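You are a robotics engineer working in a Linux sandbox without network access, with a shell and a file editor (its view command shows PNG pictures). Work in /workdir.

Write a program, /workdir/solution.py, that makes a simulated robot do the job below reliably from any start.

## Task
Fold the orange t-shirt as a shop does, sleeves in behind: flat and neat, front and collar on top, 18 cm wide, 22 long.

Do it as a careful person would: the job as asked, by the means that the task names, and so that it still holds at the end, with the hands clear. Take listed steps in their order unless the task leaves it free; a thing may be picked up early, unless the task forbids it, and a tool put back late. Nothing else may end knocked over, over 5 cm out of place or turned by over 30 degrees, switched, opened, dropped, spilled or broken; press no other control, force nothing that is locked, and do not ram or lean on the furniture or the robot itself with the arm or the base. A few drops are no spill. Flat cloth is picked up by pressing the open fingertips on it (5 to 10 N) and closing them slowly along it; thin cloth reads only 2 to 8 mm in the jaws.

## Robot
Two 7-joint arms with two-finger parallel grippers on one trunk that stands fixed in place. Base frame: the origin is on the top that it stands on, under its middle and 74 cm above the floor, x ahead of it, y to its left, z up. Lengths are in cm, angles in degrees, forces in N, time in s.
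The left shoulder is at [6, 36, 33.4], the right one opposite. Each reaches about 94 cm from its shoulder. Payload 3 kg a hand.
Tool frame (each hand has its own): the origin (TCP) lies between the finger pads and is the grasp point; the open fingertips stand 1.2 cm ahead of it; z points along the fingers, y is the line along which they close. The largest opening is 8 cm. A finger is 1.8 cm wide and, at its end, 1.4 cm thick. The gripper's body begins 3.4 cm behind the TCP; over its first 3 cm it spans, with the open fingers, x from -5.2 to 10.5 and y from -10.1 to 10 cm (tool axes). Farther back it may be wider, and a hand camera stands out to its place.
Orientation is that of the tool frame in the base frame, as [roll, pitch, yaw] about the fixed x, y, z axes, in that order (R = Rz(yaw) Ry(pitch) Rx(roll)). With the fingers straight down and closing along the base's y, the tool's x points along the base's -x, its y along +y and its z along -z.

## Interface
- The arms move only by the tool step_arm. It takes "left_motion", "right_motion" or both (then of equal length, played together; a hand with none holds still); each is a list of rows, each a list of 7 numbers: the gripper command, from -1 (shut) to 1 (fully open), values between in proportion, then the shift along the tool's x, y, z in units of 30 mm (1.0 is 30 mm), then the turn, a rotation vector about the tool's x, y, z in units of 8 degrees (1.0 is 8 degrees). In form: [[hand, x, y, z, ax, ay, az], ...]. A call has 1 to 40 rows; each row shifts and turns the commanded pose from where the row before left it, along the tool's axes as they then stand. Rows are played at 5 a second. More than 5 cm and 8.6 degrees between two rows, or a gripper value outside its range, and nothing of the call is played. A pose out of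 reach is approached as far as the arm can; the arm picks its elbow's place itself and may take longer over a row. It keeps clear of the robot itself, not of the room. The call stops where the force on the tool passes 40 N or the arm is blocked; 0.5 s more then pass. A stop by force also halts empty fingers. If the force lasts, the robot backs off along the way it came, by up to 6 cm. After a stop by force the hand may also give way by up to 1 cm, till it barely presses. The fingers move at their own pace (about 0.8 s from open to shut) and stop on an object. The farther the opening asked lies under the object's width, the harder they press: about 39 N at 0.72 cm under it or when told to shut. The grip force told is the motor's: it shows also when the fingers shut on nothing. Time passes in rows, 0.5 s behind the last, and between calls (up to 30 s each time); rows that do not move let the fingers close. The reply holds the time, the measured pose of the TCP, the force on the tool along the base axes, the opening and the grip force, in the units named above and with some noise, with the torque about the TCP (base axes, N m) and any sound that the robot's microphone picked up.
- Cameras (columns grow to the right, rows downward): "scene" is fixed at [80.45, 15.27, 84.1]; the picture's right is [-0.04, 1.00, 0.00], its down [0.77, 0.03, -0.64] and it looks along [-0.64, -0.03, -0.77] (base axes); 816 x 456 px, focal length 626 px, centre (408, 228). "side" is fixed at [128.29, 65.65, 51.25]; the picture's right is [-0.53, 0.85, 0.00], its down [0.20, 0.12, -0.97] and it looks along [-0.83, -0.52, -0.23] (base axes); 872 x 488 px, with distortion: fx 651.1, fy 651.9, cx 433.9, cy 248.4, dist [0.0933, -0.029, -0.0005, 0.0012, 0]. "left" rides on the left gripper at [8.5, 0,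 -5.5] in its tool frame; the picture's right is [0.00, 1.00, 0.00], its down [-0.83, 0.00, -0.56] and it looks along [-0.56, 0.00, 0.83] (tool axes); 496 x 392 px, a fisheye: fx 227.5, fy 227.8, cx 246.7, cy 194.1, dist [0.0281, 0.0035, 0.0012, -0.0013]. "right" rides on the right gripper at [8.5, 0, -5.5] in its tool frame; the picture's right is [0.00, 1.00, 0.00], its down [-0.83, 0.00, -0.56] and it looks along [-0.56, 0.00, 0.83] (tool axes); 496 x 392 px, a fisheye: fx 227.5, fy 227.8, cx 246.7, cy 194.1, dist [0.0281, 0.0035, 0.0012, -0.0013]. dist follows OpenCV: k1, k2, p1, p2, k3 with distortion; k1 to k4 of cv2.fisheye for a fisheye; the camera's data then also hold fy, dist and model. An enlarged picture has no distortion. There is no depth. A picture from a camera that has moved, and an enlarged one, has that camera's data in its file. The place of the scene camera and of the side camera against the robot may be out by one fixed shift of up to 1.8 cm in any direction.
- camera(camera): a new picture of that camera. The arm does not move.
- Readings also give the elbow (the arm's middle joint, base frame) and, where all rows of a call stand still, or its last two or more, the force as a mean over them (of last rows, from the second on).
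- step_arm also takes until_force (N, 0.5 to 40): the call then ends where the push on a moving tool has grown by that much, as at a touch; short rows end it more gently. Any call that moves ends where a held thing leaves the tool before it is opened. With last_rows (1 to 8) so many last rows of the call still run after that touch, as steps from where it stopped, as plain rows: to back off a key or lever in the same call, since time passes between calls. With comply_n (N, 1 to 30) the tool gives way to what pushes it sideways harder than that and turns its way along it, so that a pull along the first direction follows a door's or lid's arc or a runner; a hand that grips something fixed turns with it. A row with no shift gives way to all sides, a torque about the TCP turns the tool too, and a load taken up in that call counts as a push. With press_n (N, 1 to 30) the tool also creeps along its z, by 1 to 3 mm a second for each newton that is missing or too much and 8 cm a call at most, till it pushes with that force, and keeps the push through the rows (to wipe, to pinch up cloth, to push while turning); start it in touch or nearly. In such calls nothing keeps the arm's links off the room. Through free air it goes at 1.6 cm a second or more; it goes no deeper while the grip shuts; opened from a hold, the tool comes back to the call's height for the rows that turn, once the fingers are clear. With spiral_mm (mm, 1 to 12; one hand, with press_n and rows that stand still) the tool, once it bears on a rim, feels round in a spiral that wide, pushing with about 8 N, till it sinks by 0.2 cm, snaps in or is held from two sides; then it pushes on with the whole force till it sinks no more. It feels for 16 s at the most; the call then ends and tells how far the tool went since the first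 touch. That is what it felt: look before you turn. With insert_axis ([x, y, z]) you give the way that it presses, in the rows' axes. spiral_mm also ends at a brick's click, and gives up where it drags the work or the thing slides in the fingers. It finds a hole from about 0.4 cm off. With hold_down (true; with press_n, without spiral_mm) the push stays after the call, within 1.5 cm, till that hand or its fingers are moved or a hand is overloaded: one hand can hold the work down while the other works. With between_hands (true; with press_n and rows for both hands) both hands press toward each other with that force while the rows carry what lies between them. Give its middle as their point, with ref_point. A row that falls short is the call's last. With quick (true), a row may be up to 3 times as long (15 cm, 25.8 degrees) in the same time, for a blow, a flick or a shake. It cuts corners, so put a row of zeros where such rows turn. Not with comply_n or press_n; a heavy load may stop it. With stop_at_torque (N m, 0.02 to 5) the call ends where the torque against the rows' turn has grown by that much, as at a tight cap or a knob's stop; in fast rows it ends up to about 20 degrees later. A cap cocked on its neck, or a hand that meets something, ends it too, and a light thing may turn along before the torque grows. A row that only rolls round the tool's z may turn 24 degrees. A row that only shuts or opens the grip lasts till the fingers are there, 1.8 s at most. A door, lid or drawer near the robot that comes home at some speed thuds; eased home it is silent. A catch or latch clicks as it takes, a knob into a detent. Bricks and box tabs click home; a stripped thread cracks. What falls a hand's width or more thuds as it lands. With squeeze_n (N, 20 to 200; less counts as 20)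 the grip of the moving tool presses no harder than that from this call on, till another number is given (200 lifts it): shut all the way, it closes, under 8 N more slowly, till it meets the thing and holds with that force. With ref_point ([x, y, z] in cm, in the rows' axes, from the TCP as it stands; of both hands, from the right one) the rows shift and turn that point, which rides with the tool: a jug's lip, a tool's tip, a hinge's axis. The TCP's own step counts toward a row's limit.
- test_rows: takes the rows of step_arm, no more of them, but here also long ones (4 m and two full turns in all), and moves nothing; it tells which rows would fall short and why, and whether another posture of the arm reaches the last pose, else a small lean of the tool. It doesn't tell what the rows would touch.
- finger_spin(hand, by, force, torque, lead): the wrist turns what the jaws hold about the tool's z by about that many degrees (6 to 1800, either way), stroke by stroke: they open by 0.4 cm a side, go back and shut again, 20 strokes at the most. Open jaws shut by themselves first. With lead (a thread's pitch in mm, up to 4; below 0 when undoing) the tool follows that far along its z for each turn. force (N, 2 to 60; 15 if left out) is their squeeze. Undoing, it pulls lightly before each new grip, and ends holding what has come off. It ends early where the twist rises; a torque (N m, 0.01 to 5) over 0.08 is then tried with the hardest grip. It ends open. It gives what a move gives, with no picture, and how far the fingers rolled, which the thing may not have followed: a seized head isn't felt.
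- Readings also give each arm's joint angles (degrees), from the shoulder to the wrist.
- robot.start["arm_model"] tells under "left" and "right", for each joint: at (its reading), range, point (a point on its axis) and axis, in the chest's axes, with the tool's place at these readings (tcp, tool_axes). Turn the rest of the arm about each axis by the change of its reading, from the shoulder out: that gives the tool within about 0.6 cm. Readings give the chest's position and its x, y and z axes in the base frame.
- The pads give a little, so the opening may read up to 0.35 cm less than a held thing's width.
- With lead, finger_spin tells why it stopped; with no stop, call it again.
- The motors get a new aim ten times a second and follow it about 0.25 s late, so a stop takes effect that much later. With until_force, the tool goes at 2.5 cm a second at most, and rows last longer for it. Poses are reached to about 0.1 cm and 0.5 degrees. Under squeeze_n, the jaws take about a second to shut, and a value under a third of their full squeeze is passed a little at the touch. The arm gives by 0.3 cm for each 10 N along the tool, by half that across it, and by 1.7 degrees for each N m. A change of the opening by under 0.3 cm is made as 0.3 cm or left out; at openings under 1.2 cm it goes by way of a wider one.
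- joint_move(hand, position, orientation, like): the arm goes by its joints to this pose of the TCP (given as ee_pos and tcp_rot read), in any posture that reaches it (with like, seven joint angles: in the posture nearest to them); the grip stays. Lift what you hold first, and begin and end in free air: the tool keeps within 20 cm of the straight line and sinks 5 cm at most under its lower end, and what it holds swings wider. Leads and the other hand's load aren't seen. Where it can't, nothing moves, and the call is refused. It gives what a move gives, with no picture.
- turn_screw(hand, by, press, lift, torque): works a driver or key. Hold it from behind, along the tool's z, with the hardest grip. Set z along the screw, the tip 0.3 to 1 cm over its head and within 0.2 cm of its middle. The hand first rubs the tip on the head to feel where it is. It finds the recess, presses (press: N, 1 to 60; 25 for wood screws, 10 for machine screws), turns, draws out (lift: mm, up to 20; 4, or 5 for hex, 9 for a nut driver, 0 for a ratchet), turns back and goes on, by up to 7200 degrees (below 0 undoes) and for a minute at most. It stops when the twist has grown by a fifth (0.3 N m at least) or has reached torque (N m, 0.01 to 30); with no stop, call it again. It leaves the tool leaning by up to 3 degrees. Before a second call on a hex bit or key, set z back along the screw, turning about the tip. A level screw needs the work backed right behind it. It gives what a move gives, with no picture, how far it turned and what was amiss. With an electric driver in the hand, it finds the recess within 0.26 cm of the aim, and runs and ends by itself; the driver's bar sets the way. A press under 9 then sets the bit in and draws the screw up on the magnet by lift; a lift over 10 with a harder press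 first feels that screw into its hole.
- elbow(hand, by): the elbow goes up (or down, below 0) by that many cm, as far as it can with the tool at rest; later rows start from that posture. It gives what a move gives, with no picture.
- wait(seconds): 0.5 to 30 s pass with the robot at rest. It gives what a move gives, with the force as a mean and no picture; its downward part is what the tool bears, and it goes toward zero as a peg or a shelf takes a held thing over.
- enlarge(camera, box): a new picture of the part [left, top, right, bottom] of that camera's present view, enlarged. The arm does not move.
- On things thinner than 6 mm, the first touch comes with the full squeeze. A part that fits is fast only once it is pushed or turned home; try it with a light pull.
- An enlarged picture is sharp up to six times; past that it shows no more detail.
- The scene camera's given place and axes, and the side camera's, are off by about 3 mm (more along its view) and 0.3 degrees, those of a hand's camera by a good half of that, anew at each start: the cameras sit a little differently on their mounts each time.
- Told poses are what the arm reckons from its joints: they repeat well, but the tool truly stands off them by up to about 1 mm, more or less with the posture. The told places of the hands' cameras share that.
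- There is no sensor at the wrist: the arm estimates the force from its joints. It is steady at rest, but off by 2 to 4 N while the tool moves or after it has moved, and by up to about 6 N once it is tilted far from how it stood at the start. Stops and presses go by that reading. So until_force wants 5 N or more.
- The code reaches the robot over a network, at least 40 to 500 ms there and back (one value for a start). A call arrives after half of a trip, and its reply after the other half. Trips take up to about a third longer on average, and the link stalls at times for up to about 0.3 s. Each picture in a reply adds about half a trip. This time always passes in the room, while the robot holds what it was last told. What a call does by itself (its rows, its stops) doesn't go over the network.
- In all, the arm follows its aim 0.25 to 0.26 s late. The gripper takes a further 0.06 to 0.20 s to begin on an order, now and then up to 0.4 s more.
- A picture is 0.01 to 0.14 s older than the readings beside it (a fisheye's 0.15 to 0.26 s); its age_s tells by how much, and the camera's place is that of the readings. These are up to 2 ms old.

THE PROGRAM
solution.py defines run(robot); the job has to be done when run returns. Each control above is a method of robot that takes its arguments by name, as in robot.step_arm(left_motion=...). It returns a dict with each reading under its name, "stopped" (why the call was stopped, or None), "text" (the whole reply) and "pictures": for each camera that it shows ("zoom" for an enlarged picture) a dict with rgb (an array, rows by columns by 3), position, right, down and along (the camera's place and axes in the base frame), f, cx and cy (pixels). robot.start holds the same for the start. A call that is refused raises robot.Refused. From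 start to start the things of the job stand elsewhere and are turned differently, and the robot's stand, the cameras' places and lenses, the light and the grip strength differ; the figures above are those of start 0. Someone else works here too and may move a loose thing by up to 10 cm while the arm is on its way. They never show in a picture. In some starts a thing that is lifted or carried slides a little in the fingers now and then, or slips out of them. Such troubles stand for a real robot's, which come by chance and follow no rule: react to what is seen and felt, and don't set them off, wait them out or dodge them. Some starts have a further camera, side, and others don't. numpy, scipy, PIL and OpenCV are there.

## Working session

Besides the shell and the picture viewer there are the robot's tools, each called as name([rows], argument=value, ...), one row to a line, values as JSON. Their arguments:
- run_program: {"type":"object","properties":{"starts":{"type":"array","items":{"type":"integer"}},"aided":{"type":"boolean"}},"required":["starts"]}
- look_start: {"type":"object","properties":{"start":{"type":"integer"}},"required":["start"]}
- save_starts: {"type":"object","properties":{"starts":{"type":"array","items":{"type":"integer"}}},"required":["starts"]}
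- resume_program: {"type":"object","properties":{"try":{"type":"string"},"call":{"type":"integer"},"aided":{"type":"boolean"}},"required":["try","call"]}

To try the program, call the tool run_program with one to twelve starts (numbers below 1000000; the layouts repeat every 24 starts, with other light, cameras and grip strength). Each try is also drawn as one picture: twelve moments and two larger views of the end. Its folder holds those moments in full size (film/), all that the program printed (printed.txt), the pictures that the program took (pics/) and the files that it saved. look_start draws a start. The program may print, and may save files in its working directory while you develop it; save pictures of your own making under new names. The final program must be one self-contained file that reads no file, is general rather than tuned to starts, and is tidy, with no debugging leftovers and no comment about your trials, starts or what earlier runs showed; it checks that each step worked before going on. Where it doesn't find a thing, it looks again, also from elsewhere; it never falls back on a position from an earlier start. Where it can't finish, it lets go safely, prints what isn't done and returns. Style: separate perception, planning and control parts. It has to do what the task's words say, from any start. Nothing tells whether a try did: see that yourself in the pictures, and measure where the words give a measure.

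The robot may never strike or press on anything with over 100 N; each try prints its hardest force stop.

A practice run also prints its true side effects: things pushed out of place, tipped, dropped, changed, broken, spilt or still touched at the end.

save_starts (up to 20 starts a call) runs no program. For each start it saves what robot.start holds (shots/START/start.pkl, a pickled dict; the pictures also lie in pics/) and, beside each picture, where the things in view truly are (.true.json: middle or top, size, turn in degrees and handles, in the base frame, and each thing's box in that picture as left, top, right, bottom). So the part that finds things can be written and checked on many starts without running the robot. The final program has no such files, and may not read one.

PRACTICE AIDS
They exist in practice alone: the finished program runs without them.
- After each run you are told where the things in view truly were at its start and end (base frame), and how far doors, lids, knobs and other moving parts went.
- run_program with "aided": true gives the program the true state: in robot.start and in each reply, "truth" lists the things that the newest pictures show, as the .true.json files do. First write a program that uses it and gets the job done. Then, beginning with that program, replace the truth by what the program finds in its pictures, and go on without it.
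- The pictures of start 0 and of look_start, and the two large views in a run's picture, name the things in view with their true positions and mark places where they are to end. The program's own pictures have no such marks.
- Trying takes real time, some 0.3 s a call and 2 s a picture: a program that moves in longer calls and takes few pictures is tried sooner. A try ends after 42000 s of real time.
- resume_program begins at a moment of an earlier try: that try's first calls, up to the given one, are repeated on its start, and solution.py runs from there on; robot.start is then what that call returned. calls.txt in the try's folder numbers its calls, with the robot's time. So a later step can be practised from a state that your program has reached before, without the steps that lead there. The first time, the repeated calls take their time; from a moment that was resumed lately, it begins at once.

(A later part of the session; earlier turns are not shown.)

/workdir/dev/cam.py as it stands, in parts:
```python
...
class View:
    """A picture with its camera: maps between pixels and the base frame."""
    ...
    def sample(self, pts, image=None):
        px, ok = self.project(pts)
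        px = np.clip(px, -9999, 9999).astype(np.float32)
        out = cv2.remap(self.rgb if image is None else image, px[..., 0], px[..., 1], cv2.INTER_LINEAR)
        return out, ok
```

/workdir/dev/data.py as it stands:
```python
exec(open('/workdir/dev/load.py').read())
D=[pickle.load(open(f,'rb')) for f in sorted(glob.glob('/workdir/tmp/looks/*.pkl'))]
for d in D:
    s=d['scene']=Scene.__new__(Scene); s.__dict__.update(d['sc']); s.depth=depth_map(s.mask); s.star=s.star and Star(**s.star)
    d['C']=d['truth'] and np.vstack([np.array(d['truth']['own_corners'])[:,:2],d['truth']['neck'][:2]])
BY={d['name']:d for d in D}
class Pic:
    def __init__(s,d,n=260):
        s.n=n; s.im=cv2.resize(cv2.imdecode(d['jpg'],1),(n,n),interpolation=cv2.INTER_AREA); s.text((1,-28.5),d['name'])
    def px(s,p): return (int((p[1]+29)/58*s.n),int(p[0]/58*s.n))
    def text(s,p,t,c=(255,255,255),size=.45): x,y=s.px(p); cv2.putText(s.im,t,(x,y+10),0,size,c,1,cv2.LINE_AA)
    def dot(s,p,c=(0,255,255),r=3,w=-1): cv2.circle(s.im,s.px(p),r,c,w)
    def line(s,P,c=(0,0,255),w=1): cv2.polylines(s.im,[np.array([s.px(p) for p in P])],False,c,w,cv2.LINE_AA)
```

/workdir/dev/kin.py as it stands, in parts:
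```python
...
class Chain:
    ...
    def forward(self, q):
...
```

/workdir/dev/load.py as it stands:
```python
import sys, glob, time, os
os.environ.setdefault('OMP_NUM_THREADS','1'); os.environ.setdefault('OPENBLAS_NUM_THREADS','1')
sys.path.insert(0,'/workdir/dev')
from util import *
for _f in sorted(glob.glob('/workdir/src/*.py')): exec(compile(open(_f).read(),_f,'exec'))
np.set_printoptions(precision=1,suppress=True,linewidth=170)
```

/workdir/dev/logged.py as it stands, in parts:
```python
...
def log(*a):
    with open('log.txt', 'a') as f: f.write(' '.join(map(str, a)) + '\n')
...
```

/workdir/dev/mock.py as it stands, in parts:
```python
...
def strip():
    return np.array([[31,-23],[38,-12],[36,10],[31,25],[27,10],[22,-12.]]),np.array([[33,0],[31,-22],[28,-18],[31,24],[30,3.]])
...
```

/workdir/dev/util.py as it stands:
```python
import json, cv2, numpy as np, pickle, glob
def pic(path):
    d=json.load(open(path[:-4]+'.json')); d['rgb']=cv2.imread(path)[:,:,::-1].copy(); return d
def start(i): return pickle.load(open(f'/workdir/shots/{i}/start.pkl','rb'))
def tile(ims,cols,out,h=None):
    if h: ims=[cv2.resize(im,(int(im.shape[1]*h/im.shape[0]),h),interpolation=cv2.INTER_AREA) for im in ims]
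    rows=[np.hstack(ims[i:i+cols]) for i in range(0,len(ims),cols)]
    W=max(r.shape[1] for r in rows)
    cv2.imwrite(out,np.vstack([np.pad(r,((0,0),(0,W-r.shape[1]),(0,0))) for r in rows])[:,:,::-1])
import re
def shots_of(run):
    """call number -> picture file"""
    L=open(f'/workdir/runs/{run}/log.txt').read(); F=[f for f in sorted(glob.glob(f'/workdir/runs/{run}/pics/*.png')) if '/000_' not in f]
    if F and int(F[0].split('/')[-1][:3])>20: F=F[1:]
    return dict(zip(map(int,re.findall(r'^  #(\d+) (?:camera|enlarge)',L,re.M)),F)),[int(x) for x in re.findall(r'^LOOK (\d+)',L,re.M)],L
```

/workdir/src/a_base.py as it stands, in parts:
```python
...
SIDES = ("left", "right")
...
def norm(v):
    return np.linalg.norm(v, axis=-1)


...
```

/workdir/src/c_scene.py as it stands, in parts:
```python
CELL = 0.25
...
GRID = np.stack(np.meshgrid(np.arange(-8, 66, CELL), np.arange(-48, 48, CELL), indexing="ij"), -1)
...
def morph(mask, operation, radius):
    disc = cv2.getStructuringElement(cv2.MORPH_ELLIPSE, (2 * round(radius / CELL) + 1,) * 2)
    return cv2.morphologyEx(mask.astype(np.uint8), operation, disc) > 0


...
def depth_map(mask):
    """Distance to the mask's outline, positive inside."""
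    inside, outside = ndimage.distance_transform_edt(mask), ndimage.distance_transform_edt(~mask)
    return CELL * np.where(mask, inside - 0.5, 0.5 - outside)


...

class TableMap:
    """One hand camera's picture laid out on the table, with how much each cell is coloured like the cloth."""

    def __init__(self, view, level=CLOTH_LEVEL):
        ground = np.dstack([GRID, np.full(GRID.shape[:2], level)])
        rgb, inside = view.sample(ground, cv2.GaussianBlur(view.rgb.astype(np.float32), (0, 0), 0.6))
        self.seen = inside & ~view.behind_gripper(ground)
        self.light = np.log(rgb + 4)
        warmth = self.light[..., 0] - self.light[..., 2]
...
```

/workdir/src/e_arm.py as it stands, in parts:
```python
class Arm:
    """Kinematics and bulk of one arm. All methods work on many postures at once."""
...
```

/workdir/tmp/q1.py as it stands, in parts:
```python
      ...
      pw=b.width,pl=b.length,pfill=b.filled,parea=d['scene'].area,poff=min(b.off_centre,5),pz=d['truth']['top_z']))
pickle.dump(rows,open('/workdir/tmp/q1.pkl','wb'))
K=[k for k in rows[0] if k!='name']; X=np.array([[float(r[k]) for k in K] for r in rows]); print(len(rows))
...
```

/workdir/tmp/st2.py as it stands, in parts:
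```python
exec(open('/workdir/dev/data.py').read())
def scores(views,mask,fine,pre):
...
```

```bash
cd /workdir && for r in 027_start168 027_start171 027_start181 025_start151; do echo "== $r"; grep -v TRUTH runs/$r/log.txt | grep -B7 -A3 "stop=stopped" | awk '/until_force/{skip=1} {print}' | grep -B7 -A2 "stop=stopped.*\(40\|overload\|force on the tool p\|blocked\)" | cut -c1-260 | head -14; done; grep -h "stop=stopped" runs/02[57]*/log.txt | grep -v until_force | sed 's/.*stop=//' | cut -c1-140 | sort | uniq -c
```

```text
== 027_start168
      r p=[9.29, 14.53, 37.36] F=[0.3, -0.2, 3.0] w=0.25 q=[67, -14, 18, 129, 8, 56, -81]
  #36 step_arm {'left_motion': 28, 'right_motion': 28} t=87.8 real=133 T=944 stop=None
      l p=[40.06, -22.12, 2.56] F=[-0.6, 0.0, 0.6] w=0.5 q=[62, 52, -3, 84, -1, 54, 21]
      r p=[9.69, -21.27, 2.39] F=[-0.2, 0.0, 2.6] w=0.25 q=[65, 12, 8, 170, 2, 38, -140]
  #37 step_arm {'left_motion': 1, 'right_motion': 1} t=89.2 real=30 T=975 stop=None
      l p=[40.05, -22.13, 2.52] F=[0.1, 0.3, 0.5] w=3.5 q=[62, 52, -3, 84, -1, 54, 21]
      r p=[9.8, -21.41, 2.6] F=[6.5, -4.8, 11.9] w=3.38 q=[64, 12, 7, 170, 2, 38, -140]
  #38 step_arm {'left_motion': 3, 'right_motion': 3} t=90.3 real=16 T=991 stop=stopped in row 2 (right hand): the force on the tool passed its limit at 60 N (the readings are from after the stop); the commanded pose is now the measured one
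      l p=[40.12, -23.39, 2.5] F=[-0.4, 1.0, 0.2] w=3.5 q=[63, 54, -2, 81, -1, 56, 21]
      r p=[9.8, -22.02, 2.61] F=[0.3, 1.9, 2.4] w=3.55 q=[64, 11, 7, 172, 2, 37, -141]
== 027_start171
      r p=[42.19, 22.49, 2.53] F=[-1.5, -1.7, 0.2] w=0.25 q=[64, 68, -3, 54, -11, 84, -74]
  #119 step_arm {'left_motion': 1, 'right_motion': 1} t=258.4 real=21 T=3220 stop=None
      l p=[13.63, 21.02, 2.62] F=[-0.8, 0.1, 14.5] w=3.45 q=[51, 13, 14, 167, -18, 42, -23]
      r p=[42.2, 22.46, 2.5] F=[-1.0, -0.6, 0.1] w=3.55 q=[64, 68, -3, 54, -11, 84, -74]
  #120 step_arm {'left_motion': 2, 'right_motion': 2} t=261.4 real=40 T=3260 stop=None
      l p=[14.28, 17.35, 6.74] F=[3.7, 0.5, -0.4] w=3.54 q=[51, 6, 18, 163, -10, 52, -29]
      r p=[42.18, 25.18, 7.83] F=[-0.3, -2.4, -0.6] w=3.55 q=[50, 86, 62, 25, -71, 109, -68]
  #121 step_arm {'left_motion': 3, 'right_motion': 3} t=262.1 real=1 T=3261 stop=stopped in row 1 (left hand): the arm was blocked (arm near the other arm); the commanded pose is now the measured one
      l p=[14.31, 17.33, 6.75] F=[3.8, 0.4, -0.5] w=6.97 q=[51, 6, 18, 163, -10, 52, -29]
      r p=[42.14, 25.2, 7.79] F=[0.0, -1.0, 0.1] w=6.83 q=[50, 86, 62, 25, -71, 109, -68]
--
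      r p=[35.71, -24.49, 47.17] F=[-4.0, 1.2, -0.4] w=0.23 q=[49, -38, -22, 129, -6, 98, -205]
  #240 step_arm {'left_motion': 34, 'right_motion': 34} t=536.0 real=101 T=5716 stop=None
      l p=[18.45, 21.58, 2.39] F=[4.6, -0.7, 1.1] w=0.23 q=[8, 14, 33, 168, -14, 35, 55]
== 027_start181
  #250 camera {'camera': 'right'} t=None real=1 T=6196 stop=None
  #251 step_arm {'left_motion': 6, 'right_motion': 6} t=625.0 real=11 T=6208 stop=None
      l p=[34.17, 20.07, 1.78] F=[-0.3, -2.7, 3.5] w=3.62 q=[26, 17, 7, 155, 107, 15, 19]
      r p=[36.49, -13.46, 1.61] F=[0.3, 1.9, 2.1] w=3.62 q=[36, 20, -2, 153, -27, 12, -33]
  #252 step_arm {'left_motion': 1, 'right_motion': 1} t=625.9 real=15 T=6222 stop=None
      l p=[34.16, 20.06, 1.71] F=[-3.1, -2.4, 10.7] w=3.62 q=[26, 18, 7, 155, 107, 15, 19]
      r p=[36.5, -13.46, 1.57] F=[-0.4, 0.1, 6.4] w=3.62 q=[36, 20, -2, 153, -27, 12, -33]
  #253 step_arm {'left_motion': 3, 'right_motion': 3} t=627.7 real=33 T=6255 stop=stopped in row 1 (left hand): the force on the tool passed its limit at 62 N (the readings are from after the stop); the commanded pose is now the measured one
      l p=[34.1, 20.13, 1.82] F=[-1.8, -1.4, 1.6] w=0.32 q=[26, 17, 7, 156, 107, 15, 19]
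      r p=[36.55, -13.49, 1.62] F=[-0.4, -0.4, 1.7] w=0.38 q=[36, 20, -2, 153, -27, 12, -33]
== 025_start151
  #50 camera {'camera': 'right'} t=None real=1 T=1218 stop=None
  #51 step_arm {'left_motion': 6, 'right_motion': 6} t=140.4 real=17 T=1235 stop=None
      l p=[36.93, 16.75, 1.62] F=[-0.3, -0.2, 4.2] w=3.63 q=[33, 19, -4, 155, -28, 12, -31]
      r p=[37.93, -20.58, 1.61] F=[-0.1, 2.1, 1.6] w=3.61 q=[46, 20, -11, 153, 82, 13, -138]
  #52 step_arm {'left_motion': 1, 'right_motion': 1} t=141.5 real=16 T=1251 stop=None
      l p=[36.93, 16.74, 1.62] F=[-1.4, 0.2, 5.5] w=3.63 q=[34, 19, -4, 155, -28, 12, -31]
      r p=[37.93, -20.58, 1.57] F=[-0.1, 1.7, 3.9] w=3.61 q=[46, 21, -11, 153, 83, 13, -139]
  #53 step_arm {'left_motion': 3, 'right_motion': 3} t=144.1 real=45 T=1296 stop=stopped in row 1 (left hand): the force on the tool passed its limit at 47 N (the readings are from after the stop); the commanded pose is now the measured one
      l p=[36.99, 16.68, 1.62] F=[-1.7, -0.6, 7.5] w=0.32 q=[34, 19, -4, 155, -28, 12, -30]
      r p=[37.94, -20.63, 1.61] F=[-0.4, 2.3, 0.5] w=0.3 q=[46, 20, -11, 153, 83, 13, -139]
--
      r p=[22.23, -13.71, 35.85] F=[4.2, -1.5, -1.9] w=0.65 q=[4, -47, 24, 152, 38, 99, -150]
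  #93 step_arm {'left_motion': 24, 'right_motion': 24} t=248.0 real=103 T=2522 stop=None
      l p=[36.63, 22.37, 2.53] F=[0.2, -2.1, -0.1] w=0.4 q=[67, 22, -40, 153, 63, 35, -180]
      1 stopped in row 1 (left hand): the arm was blocked (arm near the other arm); the commanded pose is now the measured one
      1 stopped in row 1 (left hand): the force on the tool passed its limit at 47 N (the readings are from after the stop); the commanded pose is n
      1 stopped in row 1 (left hand): the force on the tool passed its limit at 55 N (the readings are from after the stop); the commanded pose is n
      1 stopped in row 1 (left hand): the force on the tool passed its limit at 62 N (the readings are from after the stop); the commanded pose is n
      1 stopped in row 10 (left hand): the held thing left the tool; the commanded pose is now the measured one
      1 stopped in row 2 (left hand): the arm was blocked (arm near the other arm); the commanded pose is now the measured one
      1 stopped in row 2 (left hand): the force on the tool passed its limit at 40 N (the readings are from after the stop); the commanded pose is n
      1 stopped in row 2 (right hand): the force on the tool passed its limit at 60 N (the readings are from after the stop); the commanded pose is 
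      1 stopped in row 2 (right hand): the force on the tool passed its limit at 74 N (the readings are from after the stop); the commanded pose is 
      1 stopped in row 6 (right hand): the force on the tool passed its limit at 40 N (the readings are from after the stop); the commanded pose is 
```

```bash
cd /workdir && grep -v TRUTH runs/027_start168/log.txt | grep -B22 "TROUBLE step 1" | cut -c1-420
```

```text
LOOK 4 area 267.875 edge 39.875 star 2.3125
  #5 enlarge {'camera': 'right', 'box': [300, 98, 369, 191]} t=None real=1 T=7 stop=None
  #6 enlarge {'camera': 'right', 'box': [247, 100, 349, 191]} t=None real=1 T=8 stop=None
  #7 enlarge {'camera': 'left', 'box': [117, 110, 199, 196]} t=None real=1 T=9 stop=None
  #8 enlarge {'camera': 'left', 'box': [153, 110, 250, 196]} t=None real=1 T=10 stop=None
NOTE corners [ 17.5 -11.5  26.6   8.1] None False
STEP hang 1
reach [array([ 16.9, -10.7]), array([26.1,  7.3])] 41s (('left', 'right'), 49, 0.6, [(array([26.1,  7.3]), -23, 4, 6.2), (array([ 16.9, -10.7]), -132, 1, 5.6)], [array([  27.3,   10.1,    7.9, -112.7,    8.4,   20.2,   12.5,   22. ,    1.4,  -19.1,   22.8,  -30.5]), array([ 20.4, -13.3,   7.2, 142.7,  26.2, -20. ,  36.5,  22. ,   1.4, 246.5,  26.8,  20.2])])
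  #9 step_arm {'left_motion': 10, 'right_motion': 10} t=17.8 real=7 T=59 stop=None
      l p=[27.48, 10.52, 8.98] F=[0.2, -0.6, 0.5] w=6.2 q=[67, 0, -15, 164, 76, 19, -134]
      r p=[20.87, -13.77, 8.32] F=[0.2, -0.5, 2.3] w=5.6 q=[54, -4, -8, 170, 64, 36, -157]
  #10 camera {'camera': 'left'} t=None real=1 T=60 stop=None
  #11 camera {'camera': 'right'} t=None real=1 T=60 stop=None
  #12 step_arm {'left_motion': 6, 'right_motion': 6} t=20.6 real=11 T=72 stop=None
      l p=[25.99, 7.05, 1.53] F=[-0.9, 0.8, 0.4] w=6.2 q=[68, 20, -10, 152, 104, 21, -156]
      r p=[16.76, -10.65, 1.62] F=[-0.7, -0.6, 2.8] w=5.6 q=[59, 15, 0, 162, 93, 33, -176]
  #13 step_arm {'left_motion': 3, 'right_motion': 3} t=24.0 real=67 T=139 stop=None
      l p=[25.98, 7.04, 2.41] F=[-1.0, -1.0, -0.5] w=0.35 q=[68, 18, -9, 153, 102, 20, -153]
      r p=[16.77, -10.7, 2.53] F=[-0.6, -0.3, 1.3] w=0.25 q=[59, 13, 0, 164, 91, 33, -173]
  #14 step_arm {'left_motion': 13, 'right_motion': 13} t=27.4 real=98 T=238 stop=None
      l p=[27.61, 7.64, 12.91] F=[-0.1, -0.8, -0.2] w=0.35 q=[-12, 30, 69, 136, 146, -33, -208]
      r p=[21.24, -10.59, 14.45] F=[-1.0, 0.5, 1.2] w=0.25 q=[52, -14, -6, 166, 40, 46, -132]
TROUBLE step 1 failed: an arm fell short of its goal
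```

```bash
cd /workdir && cat > tmp/f9.py <<'E'
import re,glob,sys
for pat in sys.argv[1:]:
  n=0
  for f in sorted(glob.glob(f'/workdir/runs/{pat}_*/log.txt')):
    L=[l for l in open(f).read().split('\n') if not l.startswith('TRUTH')]; n+=sum(l.startswith('reach') and not l.endswith('None') for l in L); step=''
    for i,l in enumerate(L):
        if l.startswith('STEP'): step=l[5:9]
        m=re.search(r"step_arm \{'\w+': (\d+).*stopped in row (\d+) \((\w)\w+ hand\): the force on the tool passed its limit at (\d+)",l)
        if m:
            s=m[3]; prev=[x for x in L[max(i-8,0):i] if x.startswith(f'      {s} p')][-1:]; now=[x for x in L[i:i+3] if x.startswith(f'      {s} p')][0]
            sh=lambda x:re.sub(r' q=.*','',x.strip()[2:])
            print(f.split('/')[3],step,f'row {m[2]}/{m[1]}',m[4],'N |',sh(prev[0]) if prev else '','->',sh(now))
  print(pat,'steps',n)
E
python3 tmp/f9.py 021 023 025 027 | cut -c1-190
```

```text
021_start103 hang row 1/3 70 N | p=[17.92, 4.44, 1.54] F=[0.7, 0.5, 5.4] w=6.2 -> p=[17.94, 4.52, 1.54] F=[1.7, -0.2, -0.1] w=1.07
021_start106 hang row 1/3 51 N | p=[31.84, -4.66, 1.51] F=[-1.8, 1.4, 1.8] w=8.01 -> p=[31.79, -4.64, 1.48] F=[-0.7, 1.9, 2.0] w=5.94
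021_start113 hang row 1/3 92 N | p=[25.74, 10.3, 1.47] F=[-0.2, -0.8, 5.0] w=6.29 -> p=[25.72, 10.34, 1.51] F=[-0.6, -1.2, 0.1] w=0.62
021 steps 30
023_start122 hang row 2/4 40 N | p=[16.02, -21.88, 2.65] F=[1.1, -8.0, 10.7] w=3.37 -> p=[16.04, -22.4, 2.67] F=[1.2, -0.8, 0.7] w=3.55
023_start125 hang row 2/3 49 N | p=[22.42, 11.2, 1.61] F=[0.1, 0.8, 6.4] w=3.32 -> p=[22.39, 11.21, 1.61] F=[0.7, -1.4, 4.6] w=0.31
023_start128 hang row 2/4 55 N | p=[14.01, 21.63, 2.55] F=[3.7, 7.4, 9.5] w=3.33 -> p=[14.1, 22.77, 2.58] F=[1.5, -1.2, 0.4] w=3.54
023_start135 hang row 2/4 40 N | p=[15.18, 21.87, 2.63] F=[2.2, 17.7, 16.5] w=3.2 -> p=[15.25, 22.39, 2.65] F=[-3.8, 2.7, 0.2] w=3.45
023_start140 hang row 2/3 40 N | p=[13.69, 21.67, 2.4] F=[2.0, 5.1, 5.3] w=3.42 -> p=[13.79, 23.04, 2.45] F=[1.5, -1.1, -0.7] w=3.55
023_start140 hang row 2/3 40 N | p=[17.86, -20.36, 2.72] F=[4.8, -3.3, 3.5] w=3.41 -> p=[17.68, -20.87, 2.76] F=[0.2, -0.9, 0.9] w=3.46
023_start142 hang row 1/3 40 N | p=[14.15, 7.84, 1.31] F=[-1.6, -2.1, 2.8] w=5.89 -> p=[14.19, 7.8, 1.31] F=[0.6, -1.6, 3.5] w=0.25
023_start142 hang row 1/3 55 N | p=[14.1, -0.83, 1.56] F=[0.5, 1.8, 6.2] w=6.7 -> p=[14.16, -0.75, 1.59] F=[1.7, 1.8, 3.2] w=0.53
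023_start143 hang row 1/3 47 N | p=[15.11, -5.15, 1.45] F=[1.1, 0.1, 12.3] w=6.3 -> p=[15.06, -5.17, 1.49] F=[0.1, 0.0, 3.5] w=0.25
023 steps 142
025_start145 hang row 6/6 40 N | p=[28.41, -10.03, 9.47] F=[0.6, -0.4, 0.8] w=6.2 -> p=[27.13, -11.39, 1.43] F=[-0.5, 0.6, -0.6] w=6.2
025_start151 fold row 1/3 47 N | p=[36.93, 16.74, 1.62] F=[-1.4, 0.2, 5.5] w=3.63 -> p=[36.99, 16.68, 1.62] F=[-1.7, -0.6, 7.5] w=0.32
025_start151 hang row 2/3 74 N | p=[21.85, 21.3, 2.55] F=[6.6, 6.5, 3.0] w=3.46 -> p=[21.71, 22.04, 2.55] F=[0.2, 1.5, 2.0] w=3.53
025_start165 hang row 2/4 40 N | p=[15.31, 21.7, 2.62] F=[1.1, 7.1, 8.2] w=3.35 -> p=[15.37, 22.8, 2.62] F=[-0.2, 0.0, 0.7] w=3.53
025 steps 133
027_start168 hang row 2/3 60 N | p=[9.8, -21.41, 2.6] F=[6.5, -4.8, 11.9] w=3.38 -> p=[9.8, -22.02, 2.61] F=[0.3, 1.9, 2.4] w=3.55
027_start171 hang row 1/4 55 N | p=[18.48, 21.49, 2.62] F=[2.3, -5.9, 38.2] w=3.46 -> p=[18.55, 21.37, 2.72] F=[5.2, -0.3, 1.5] w=3.54
027_start181 fold row 1/3 62 N | p=[34.16, 20.06, 1.71] F=[-3.1, -2.4, 10.7] w=3.62 -> p=[34.1, 20.13, 1.82] F=[-1.8, -1.4, 1.6] w=0.32
027 steps 170
```

```bash
cd /workdir && cat > tmp/f10.py <<'E'
exec(open('/workdir/dev/load.py').read())
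rows=[]
for f in sorted(glob.glob('/workdir/runs/02[357]_*/log.txt')):
    st=pickle.load(open(f"/workdir/shots/{f.split('start')[1].split('/')[0]}/start.pkl",'rb')); arms={s[0]:Arm(s,st['arm_model'][s],np.array(st['chest position'])) for s in SIDES}
    L=[l for l in open(f).read().split('\n') if not l.startswith('TRUTH')]; w={'l':8,'r':8}
    for i,l in enumerate(L):
        if l.startswith('STEP'): step=l[5:9]
        if l.startswith('NOTE corners'): hem='None' not in l
        m=re.match(r'      ([lr]) p=(\[.*?\]) F=(\[.*?\]) w=(\S+) q=(\[.*\])',l)
        if not m: continue
        s=m[1]; p,F,ww,q=[eval(m[k]) for k in (2,3,4,5)]
        if w[s]<1.5 and 3<ww<3.7 and p[2]<6:
            R=arms[s].forward(np.radians([q]))[1][0]; nxt=[x for x in L[i:i+4] if x.startswith('  #')][0]
            rows.append((p[2]+1.2*R[2,2]-(1.75+1.4)*abs(R[2,1])-.9*abs(R[2,0]),norm(np.array(F)),f'({"left" if s=="l" else "right"} hand): the force' in nxt,step=='hang' and hem,step=='fold',np.degrees(np.arcsin(abs(R[2,1]))),np.degrees(np.arcsin(abs(R[2,0])))))
        w[s]=ww
R=np.array(rows,float); print(len(R))
for lo,hi in zip(np.arange(-1.4,1,.2),np.arange(-1.2,1.2,.2)):
    k=(R[:,0]>=lo)&(R[:,0]<hi)
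    if k.any(): print(f'{lo:4.1f} n={k.sum():3} F50={np.median(R[k,1]):.1f} Fmax={R[k,1].max():.0f} stops={R[k,2].sum():.0f} hem={R[k,3].sum():.0f} fold={R[k,4].sum():.0f} tilt y {R[k,5].mean():.0f} x {R[k,6].mean():.0f}')
E
python3 tmp/f10.py
```

```text
819
-0.2 n= 15 F50=4.9 Fmax=25 stops=4 hem=14 fold=0 tilt y 22 x 23
-0.0 n=153 F50=3.0 Fmax=39 stops=5 hem=131 fold=0 tilt y 20 x 22
 0.2 n= 62 F50=2.3 Fmax=22 stops=0 hem=43 fold=0 tilt y 17 x 24
 0.4 n= 43 F50=1.8 Fmax=10 stops=0 hem=27 fold=0 tilt y 12 x 16
 0.6 n=109 F50=1.7 Fmax=7 stops=0 hem=30 fold=0 tilt y 9 x 11
 0.8 n=150 F50=1.6 Fmax=5 stops=0 hem=11 fold=0 tilt y 7 x 9
```

```bash
cd /workdir && python3 - <<'E'
def sub(f,a,b):
    s=open(f).read(); assert a in s,(f,a); open(f,'w').write(s.replace(a,b))
sub('src/c_scene.py','''class TableMap:''','''def height_map(views, mask):
    """Heights at which the weave and the wrinkles in two views agree best, and how well, for the cells of a mask."""
    def blur(image, length):
        return cv2.GaussianBlur(image, (0, 0), length / CELL)

    def pattern(view, light, z):
        laid = view.sample(np.dstack([GRID[box], np.full(mask[box].shape, z)]), light)[0]
        laid -= blur(laid, 0.8)
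        return laid / np.sqrt(blur(laid ** 2, 0.8) + 2e-5)

    box, levels = ndimage.find_objects(mask.astype(int))[0], np.arange(0, 7.6, 0.1)
    lights = [np.log(cv2.GaussianBlur(view.rgb.astype(np.float32), (0, 0), 0.7).sum(-1) + 8) for view in views]
    matches = [np.prod([pattern(*both, z) for both in zip(views, lights)], 0) for z in levels]
    matches = ndimage.gaussian_filter(matches, (2, 1.5 / CELL, 1.5 / CELL))[:, mask[box]]
    return levels[matches.argmax(0)], matches.max(0)


class TableMap:''')
E
cat > tmp/q3.py <<'E'
exec(open('/workdir/dev/data.py').read())
Q=pickle.load(open('/workdir/tmp/q1.pkl','rb'))
def thick(d,inner):
    P,N,L=shots_of(d['run']); n=N[d['j']]; V=[View(pic(P[n-2+k])) for k in (0,1)]; m=morph(d['scene'].mask,cv2.MORPH_CLOSE,1.5)
    H,S=height_map(V,m); ok=depth_map(m)[m]>inner; ok&=S>np.percentile(S[ok],25); return np.percentile(H[ok],[50,75,85])
for r in Q:
    d=BY[r['name']]; k=[x['name'] for x in D].index(d['name'])-1
    while D[k]['failed']: k-=1
    r['ph']=thick(d,2); r['sh']=thick(D[k],2)
pickle.dump(Q,open('/workdir/tmp/q3.pkl','wb'))
g=lambda k:np.array([r[k] for r in Q])
print(np.corrcoef(np.c_[g('pz'),g('ph')].T)[0],np.corrcoef(np.c_[g('sz'),g('sh')].T)[0],np.corrcoef(np.c_[g('pz'),g('sh')].T)[0]); print(np.polyfit(g('ph')[:,1],g('pz'),1),np.polyfit(g('sh')[:,1],g('pz'),1))
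F=np.stack([abs(g('pw')-18.5)/1.6,abs(g('pl')-22.5)/1.6,(1-g('pfill'))/.17,g('poff')/2.2,(g('pz')-3)/2]).T
for i in np.argsort(F.max(1)):
    r=Q[i]; print(f"{r['name']:7}{F[i].max():.2f} {'wlfoz'[F[i].argmax()]} | strip w{r['sw']:.1f} l{r['sl']:.1f} f{r['sfill']:.2f} a{r['sarea']:.0f} o{r['soff']:.1f} t{r['strue']:.2f} h{r['sh'][1]:.1f} | ph{r['ph'][1]:.1f} z{r['pz']}")
E
python3 tmp/q3.py
```

```text
[1.  0.8 0.9 0.9] [1.  0.4 0.3 0.2] [1.  0.6 0.5 0.3]
[0.7 2.1] [0.6 3.8]
161:7  0.65 f | strip w17.7 l42.8 f0.92 a698 o1.4 t0.61 h1.6 | ph3.3 z4.0
148:5  0.70 z | strip w17.8 l42.0 f0.93 a689 o0.0 t0.60 h1.2 | ph3.3 z4.4
162:5  0.74 f | strip w16.8 l41.7 f0.90 a629 o0.5 t0.58 h1.6 | ph3.3 z4.4
122:4  0.74 f | strip w16.1 l42.7 f0.92 a633 o1.0 t0.61 h2.4 | ph3.3 z4.4
176:15 0.75 z | strip w17.5 l42.9 f0.93 a699 o0.4 t0.59 h1.7 | ph3.1 z4.5
181:7  0.76 f | strip w17.1 l42.5 f0.92 a670 o0.3 t0.63 h2.1 | ph3.5 z4.3
129:7  0.78 f | strip w20.4 l43.2 f0.83 a728 o2.1 t0.60 h1.3 | ph3.1 z4.4
151:19 0.80 z | strip w17.9 l41.5 f0.87 a643 o0.7 t0.52 h1.9 | ph3.6 z4.6
187:4  0.85 z | strip w17.4 l42.3 f0.92 a678 o0.8 t0.58 h1.6 | ph3.4 z4.7
158:4  0.89 f | strip w20.0 l42.7 f0.85 a722 o0.7 t0.55 h2.1 | ph3.8 z4.3
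173:5  0.89 f | strip w17.9 l42.7 f0.90 a690 o1.0 t0.59 h1.6 | ph2.9 z4.4
170:4  0.90 z | strip w18.7 l41.0 f0.85 a648 o0.1 t0.53 h1.5 | ph3.4 z4.8
147:15 0.91 l | strip w17.3 l41.6 f0.92 a661 o0.3 t0.58 h1.3 | ph3.0 z4.2
165:8  0.91 l | strip w17.1 l40.8 f0.90 a629 o0.5 t0.51 h2.1 | ph3.5 z4.5
181:14 0.91 w | strip w17.9 l43.7 f0.90 a708 o0.4 t0.62 h2.3 | ph3.0 z4.3
145:7  0.93 f | strip w17.2 l42.0 f0.90 a648 o1.0 t0.60 h1.6 | ph3.5 z4.4
171:8  0.95 z | strip w16.5 l40.7 f0.89 a596 o0.5 t0.57 h1.5 | ph3.2 z4.9
190:7  0.95 z | strip w17.5 l41.1 f0.85 a610 o0.2 t0.53 h1.7 | ph3.6 z4.9
176:8  1.00 f | strip w18.0 l41.5 f0.91 a674 o0.4 t0.57 h1.5 | ph3.3 z4.9
179:13 1.00 f | strip w17.5 l42.5 f0.90 a663 o0.3 t0.55 h1.7 | ph3.2 z4.2
133:5  1.00 z | strip w16.2 l42.2 f0.90 a614 o0.9 t0.63 h1.6 | ph4.4 z5.0
154:7  1.00 z | strip w20.5 l42.4 f0.85 a735 o0.1 t0.62 h1.3 | ph3.4 z5.0
174:10 1.00 z | strip w17.3 l42.0 f0.91 a659 o0.5 t0.60 h1.4 | ph3.9 z5.0
131:7  1.04 w | strip w16.3 l42.0 f0.91 a618 o0.8 t0.54 h2.1 | ph3.6 z4.9
150:6  1.08 w | strip w19.9 l42.9 f0.85 a723 o1.1 t0.59 h1.7 | ph2.7 z4.3
179:20 1.10 o | strip w17.0 l42.7 f0.86 a625 o2.4 t0.57 h2.0 | ph4.1 z5.1
173:14 1.10 z | strip w19.2 l42.0 f0.84 a677 o1.0 t0.59 h1.7 | ph3.7 z5.2
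125:17 1.10 z | strip w16.0 l40.7 f0.92 a601 o1.3 t0.56 h1.0 | ph4.2 z5.2
135:7  1.15 f | strip w18.6 l41.8 f0.82 a636 o0.7 t0.60 h2.8 | ph3.9 z5.1
184:14 1.18 l | strip w16.9 l42.3 f0.90 a643 o1.3 t0.53 h2.1 | ph3.9 z4.8
156:6  1.22 f | strip w17.9 l40.4 f0.84 a608 o1.3 t0.58 h1.8 | ph4.0 z4.6
151:9  1.23 l | strip w18.5 l43.0 f0.91 a723 o0.5 t0.61 h1.6 | ph3.2 z4.3
147:9  1.43 w | strip w18.7 l42.2 f0.86 a679 o1.1 t0.55 h1.5 | ph2.9 z3.8
179:6  1.45 z | strip w17.6 l39.3 f0.82 a566 o2.0 t0.55 h2.9 | ph4.9 z5.9
184:9  1.46 o | strip w17.2 l41.7 f0.85 a605 o1.4 t0.58 h1.8 | ph4.1 z5.3
136:6  1.49 o | strip w18.1 l40.8 f0.86 a634 o3.7 t0.59 h1.0 | ph4.1 z5.5
177:8  1.49 o | strip w19.7 l41.3 f0.83 a677 o1.7 t0.19 h1.2 | ph3.0 z4.4
140:16 1.55 z | strip w17.6 l42.1 f0.80 a586 o2.9 t0.56 h2.6 | ph5.4 z6.1
150:18 1.56 w | strip w18.2 l42.3 f0.92 a704 o0.8 t0.57 h1.7 | ph2.5 z4.5
151:4  1.56 w | strip w19.9 l43.7 f0.81 a709 o0.8 t0.55 h1.6 | ph3.2 z4.2
142:6  1.58 o | strip w19.1 l41.8 f0.84 a663 o2.3 t0.56 h0.9 | ph3.0 z4.8
170:13 1.60 z | strip w16.8 l41.1 f0.87 a599 o0.8 t0.49 h2.9 | ph5.5 z6.2
168:7  1.70 z | strip w18.1 l40.9 f0.80 a590 o0.8 t0.54 h3.8 | ph5.8 z6.4
156:12 1.79 w | strip w20.1 l42.2 f0.90 a762 o1.2 t0.61 h1.3 | ph2.6 z3.9
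144:5  2.04 w | strip w20.2 l42.9 f0.85 a736 o0.1 t0.60 h2.9 | ph3.5 z4.4
143:21 2.16 o | strip w17.0 l40.7 f0.84 a583 o3.8 t0.51 h2.4 | ph5.3 z6.2
150:14 2.28 w | strip w21.0 l41.4 f0.85 a739 o0.7 t0.60 h1.3 | ph2.6 z4.2
143:12 2.81 w | strip w19.1 l41.0 f0.88 a690 o4.9 t0.44 h2.6 | ph4.4 z5.3
156:17 2.83 w | strip w21.2 l42.2 f0.84 a753 o2.1 t0.60 h1.5 | ph3.2 z4.3
```

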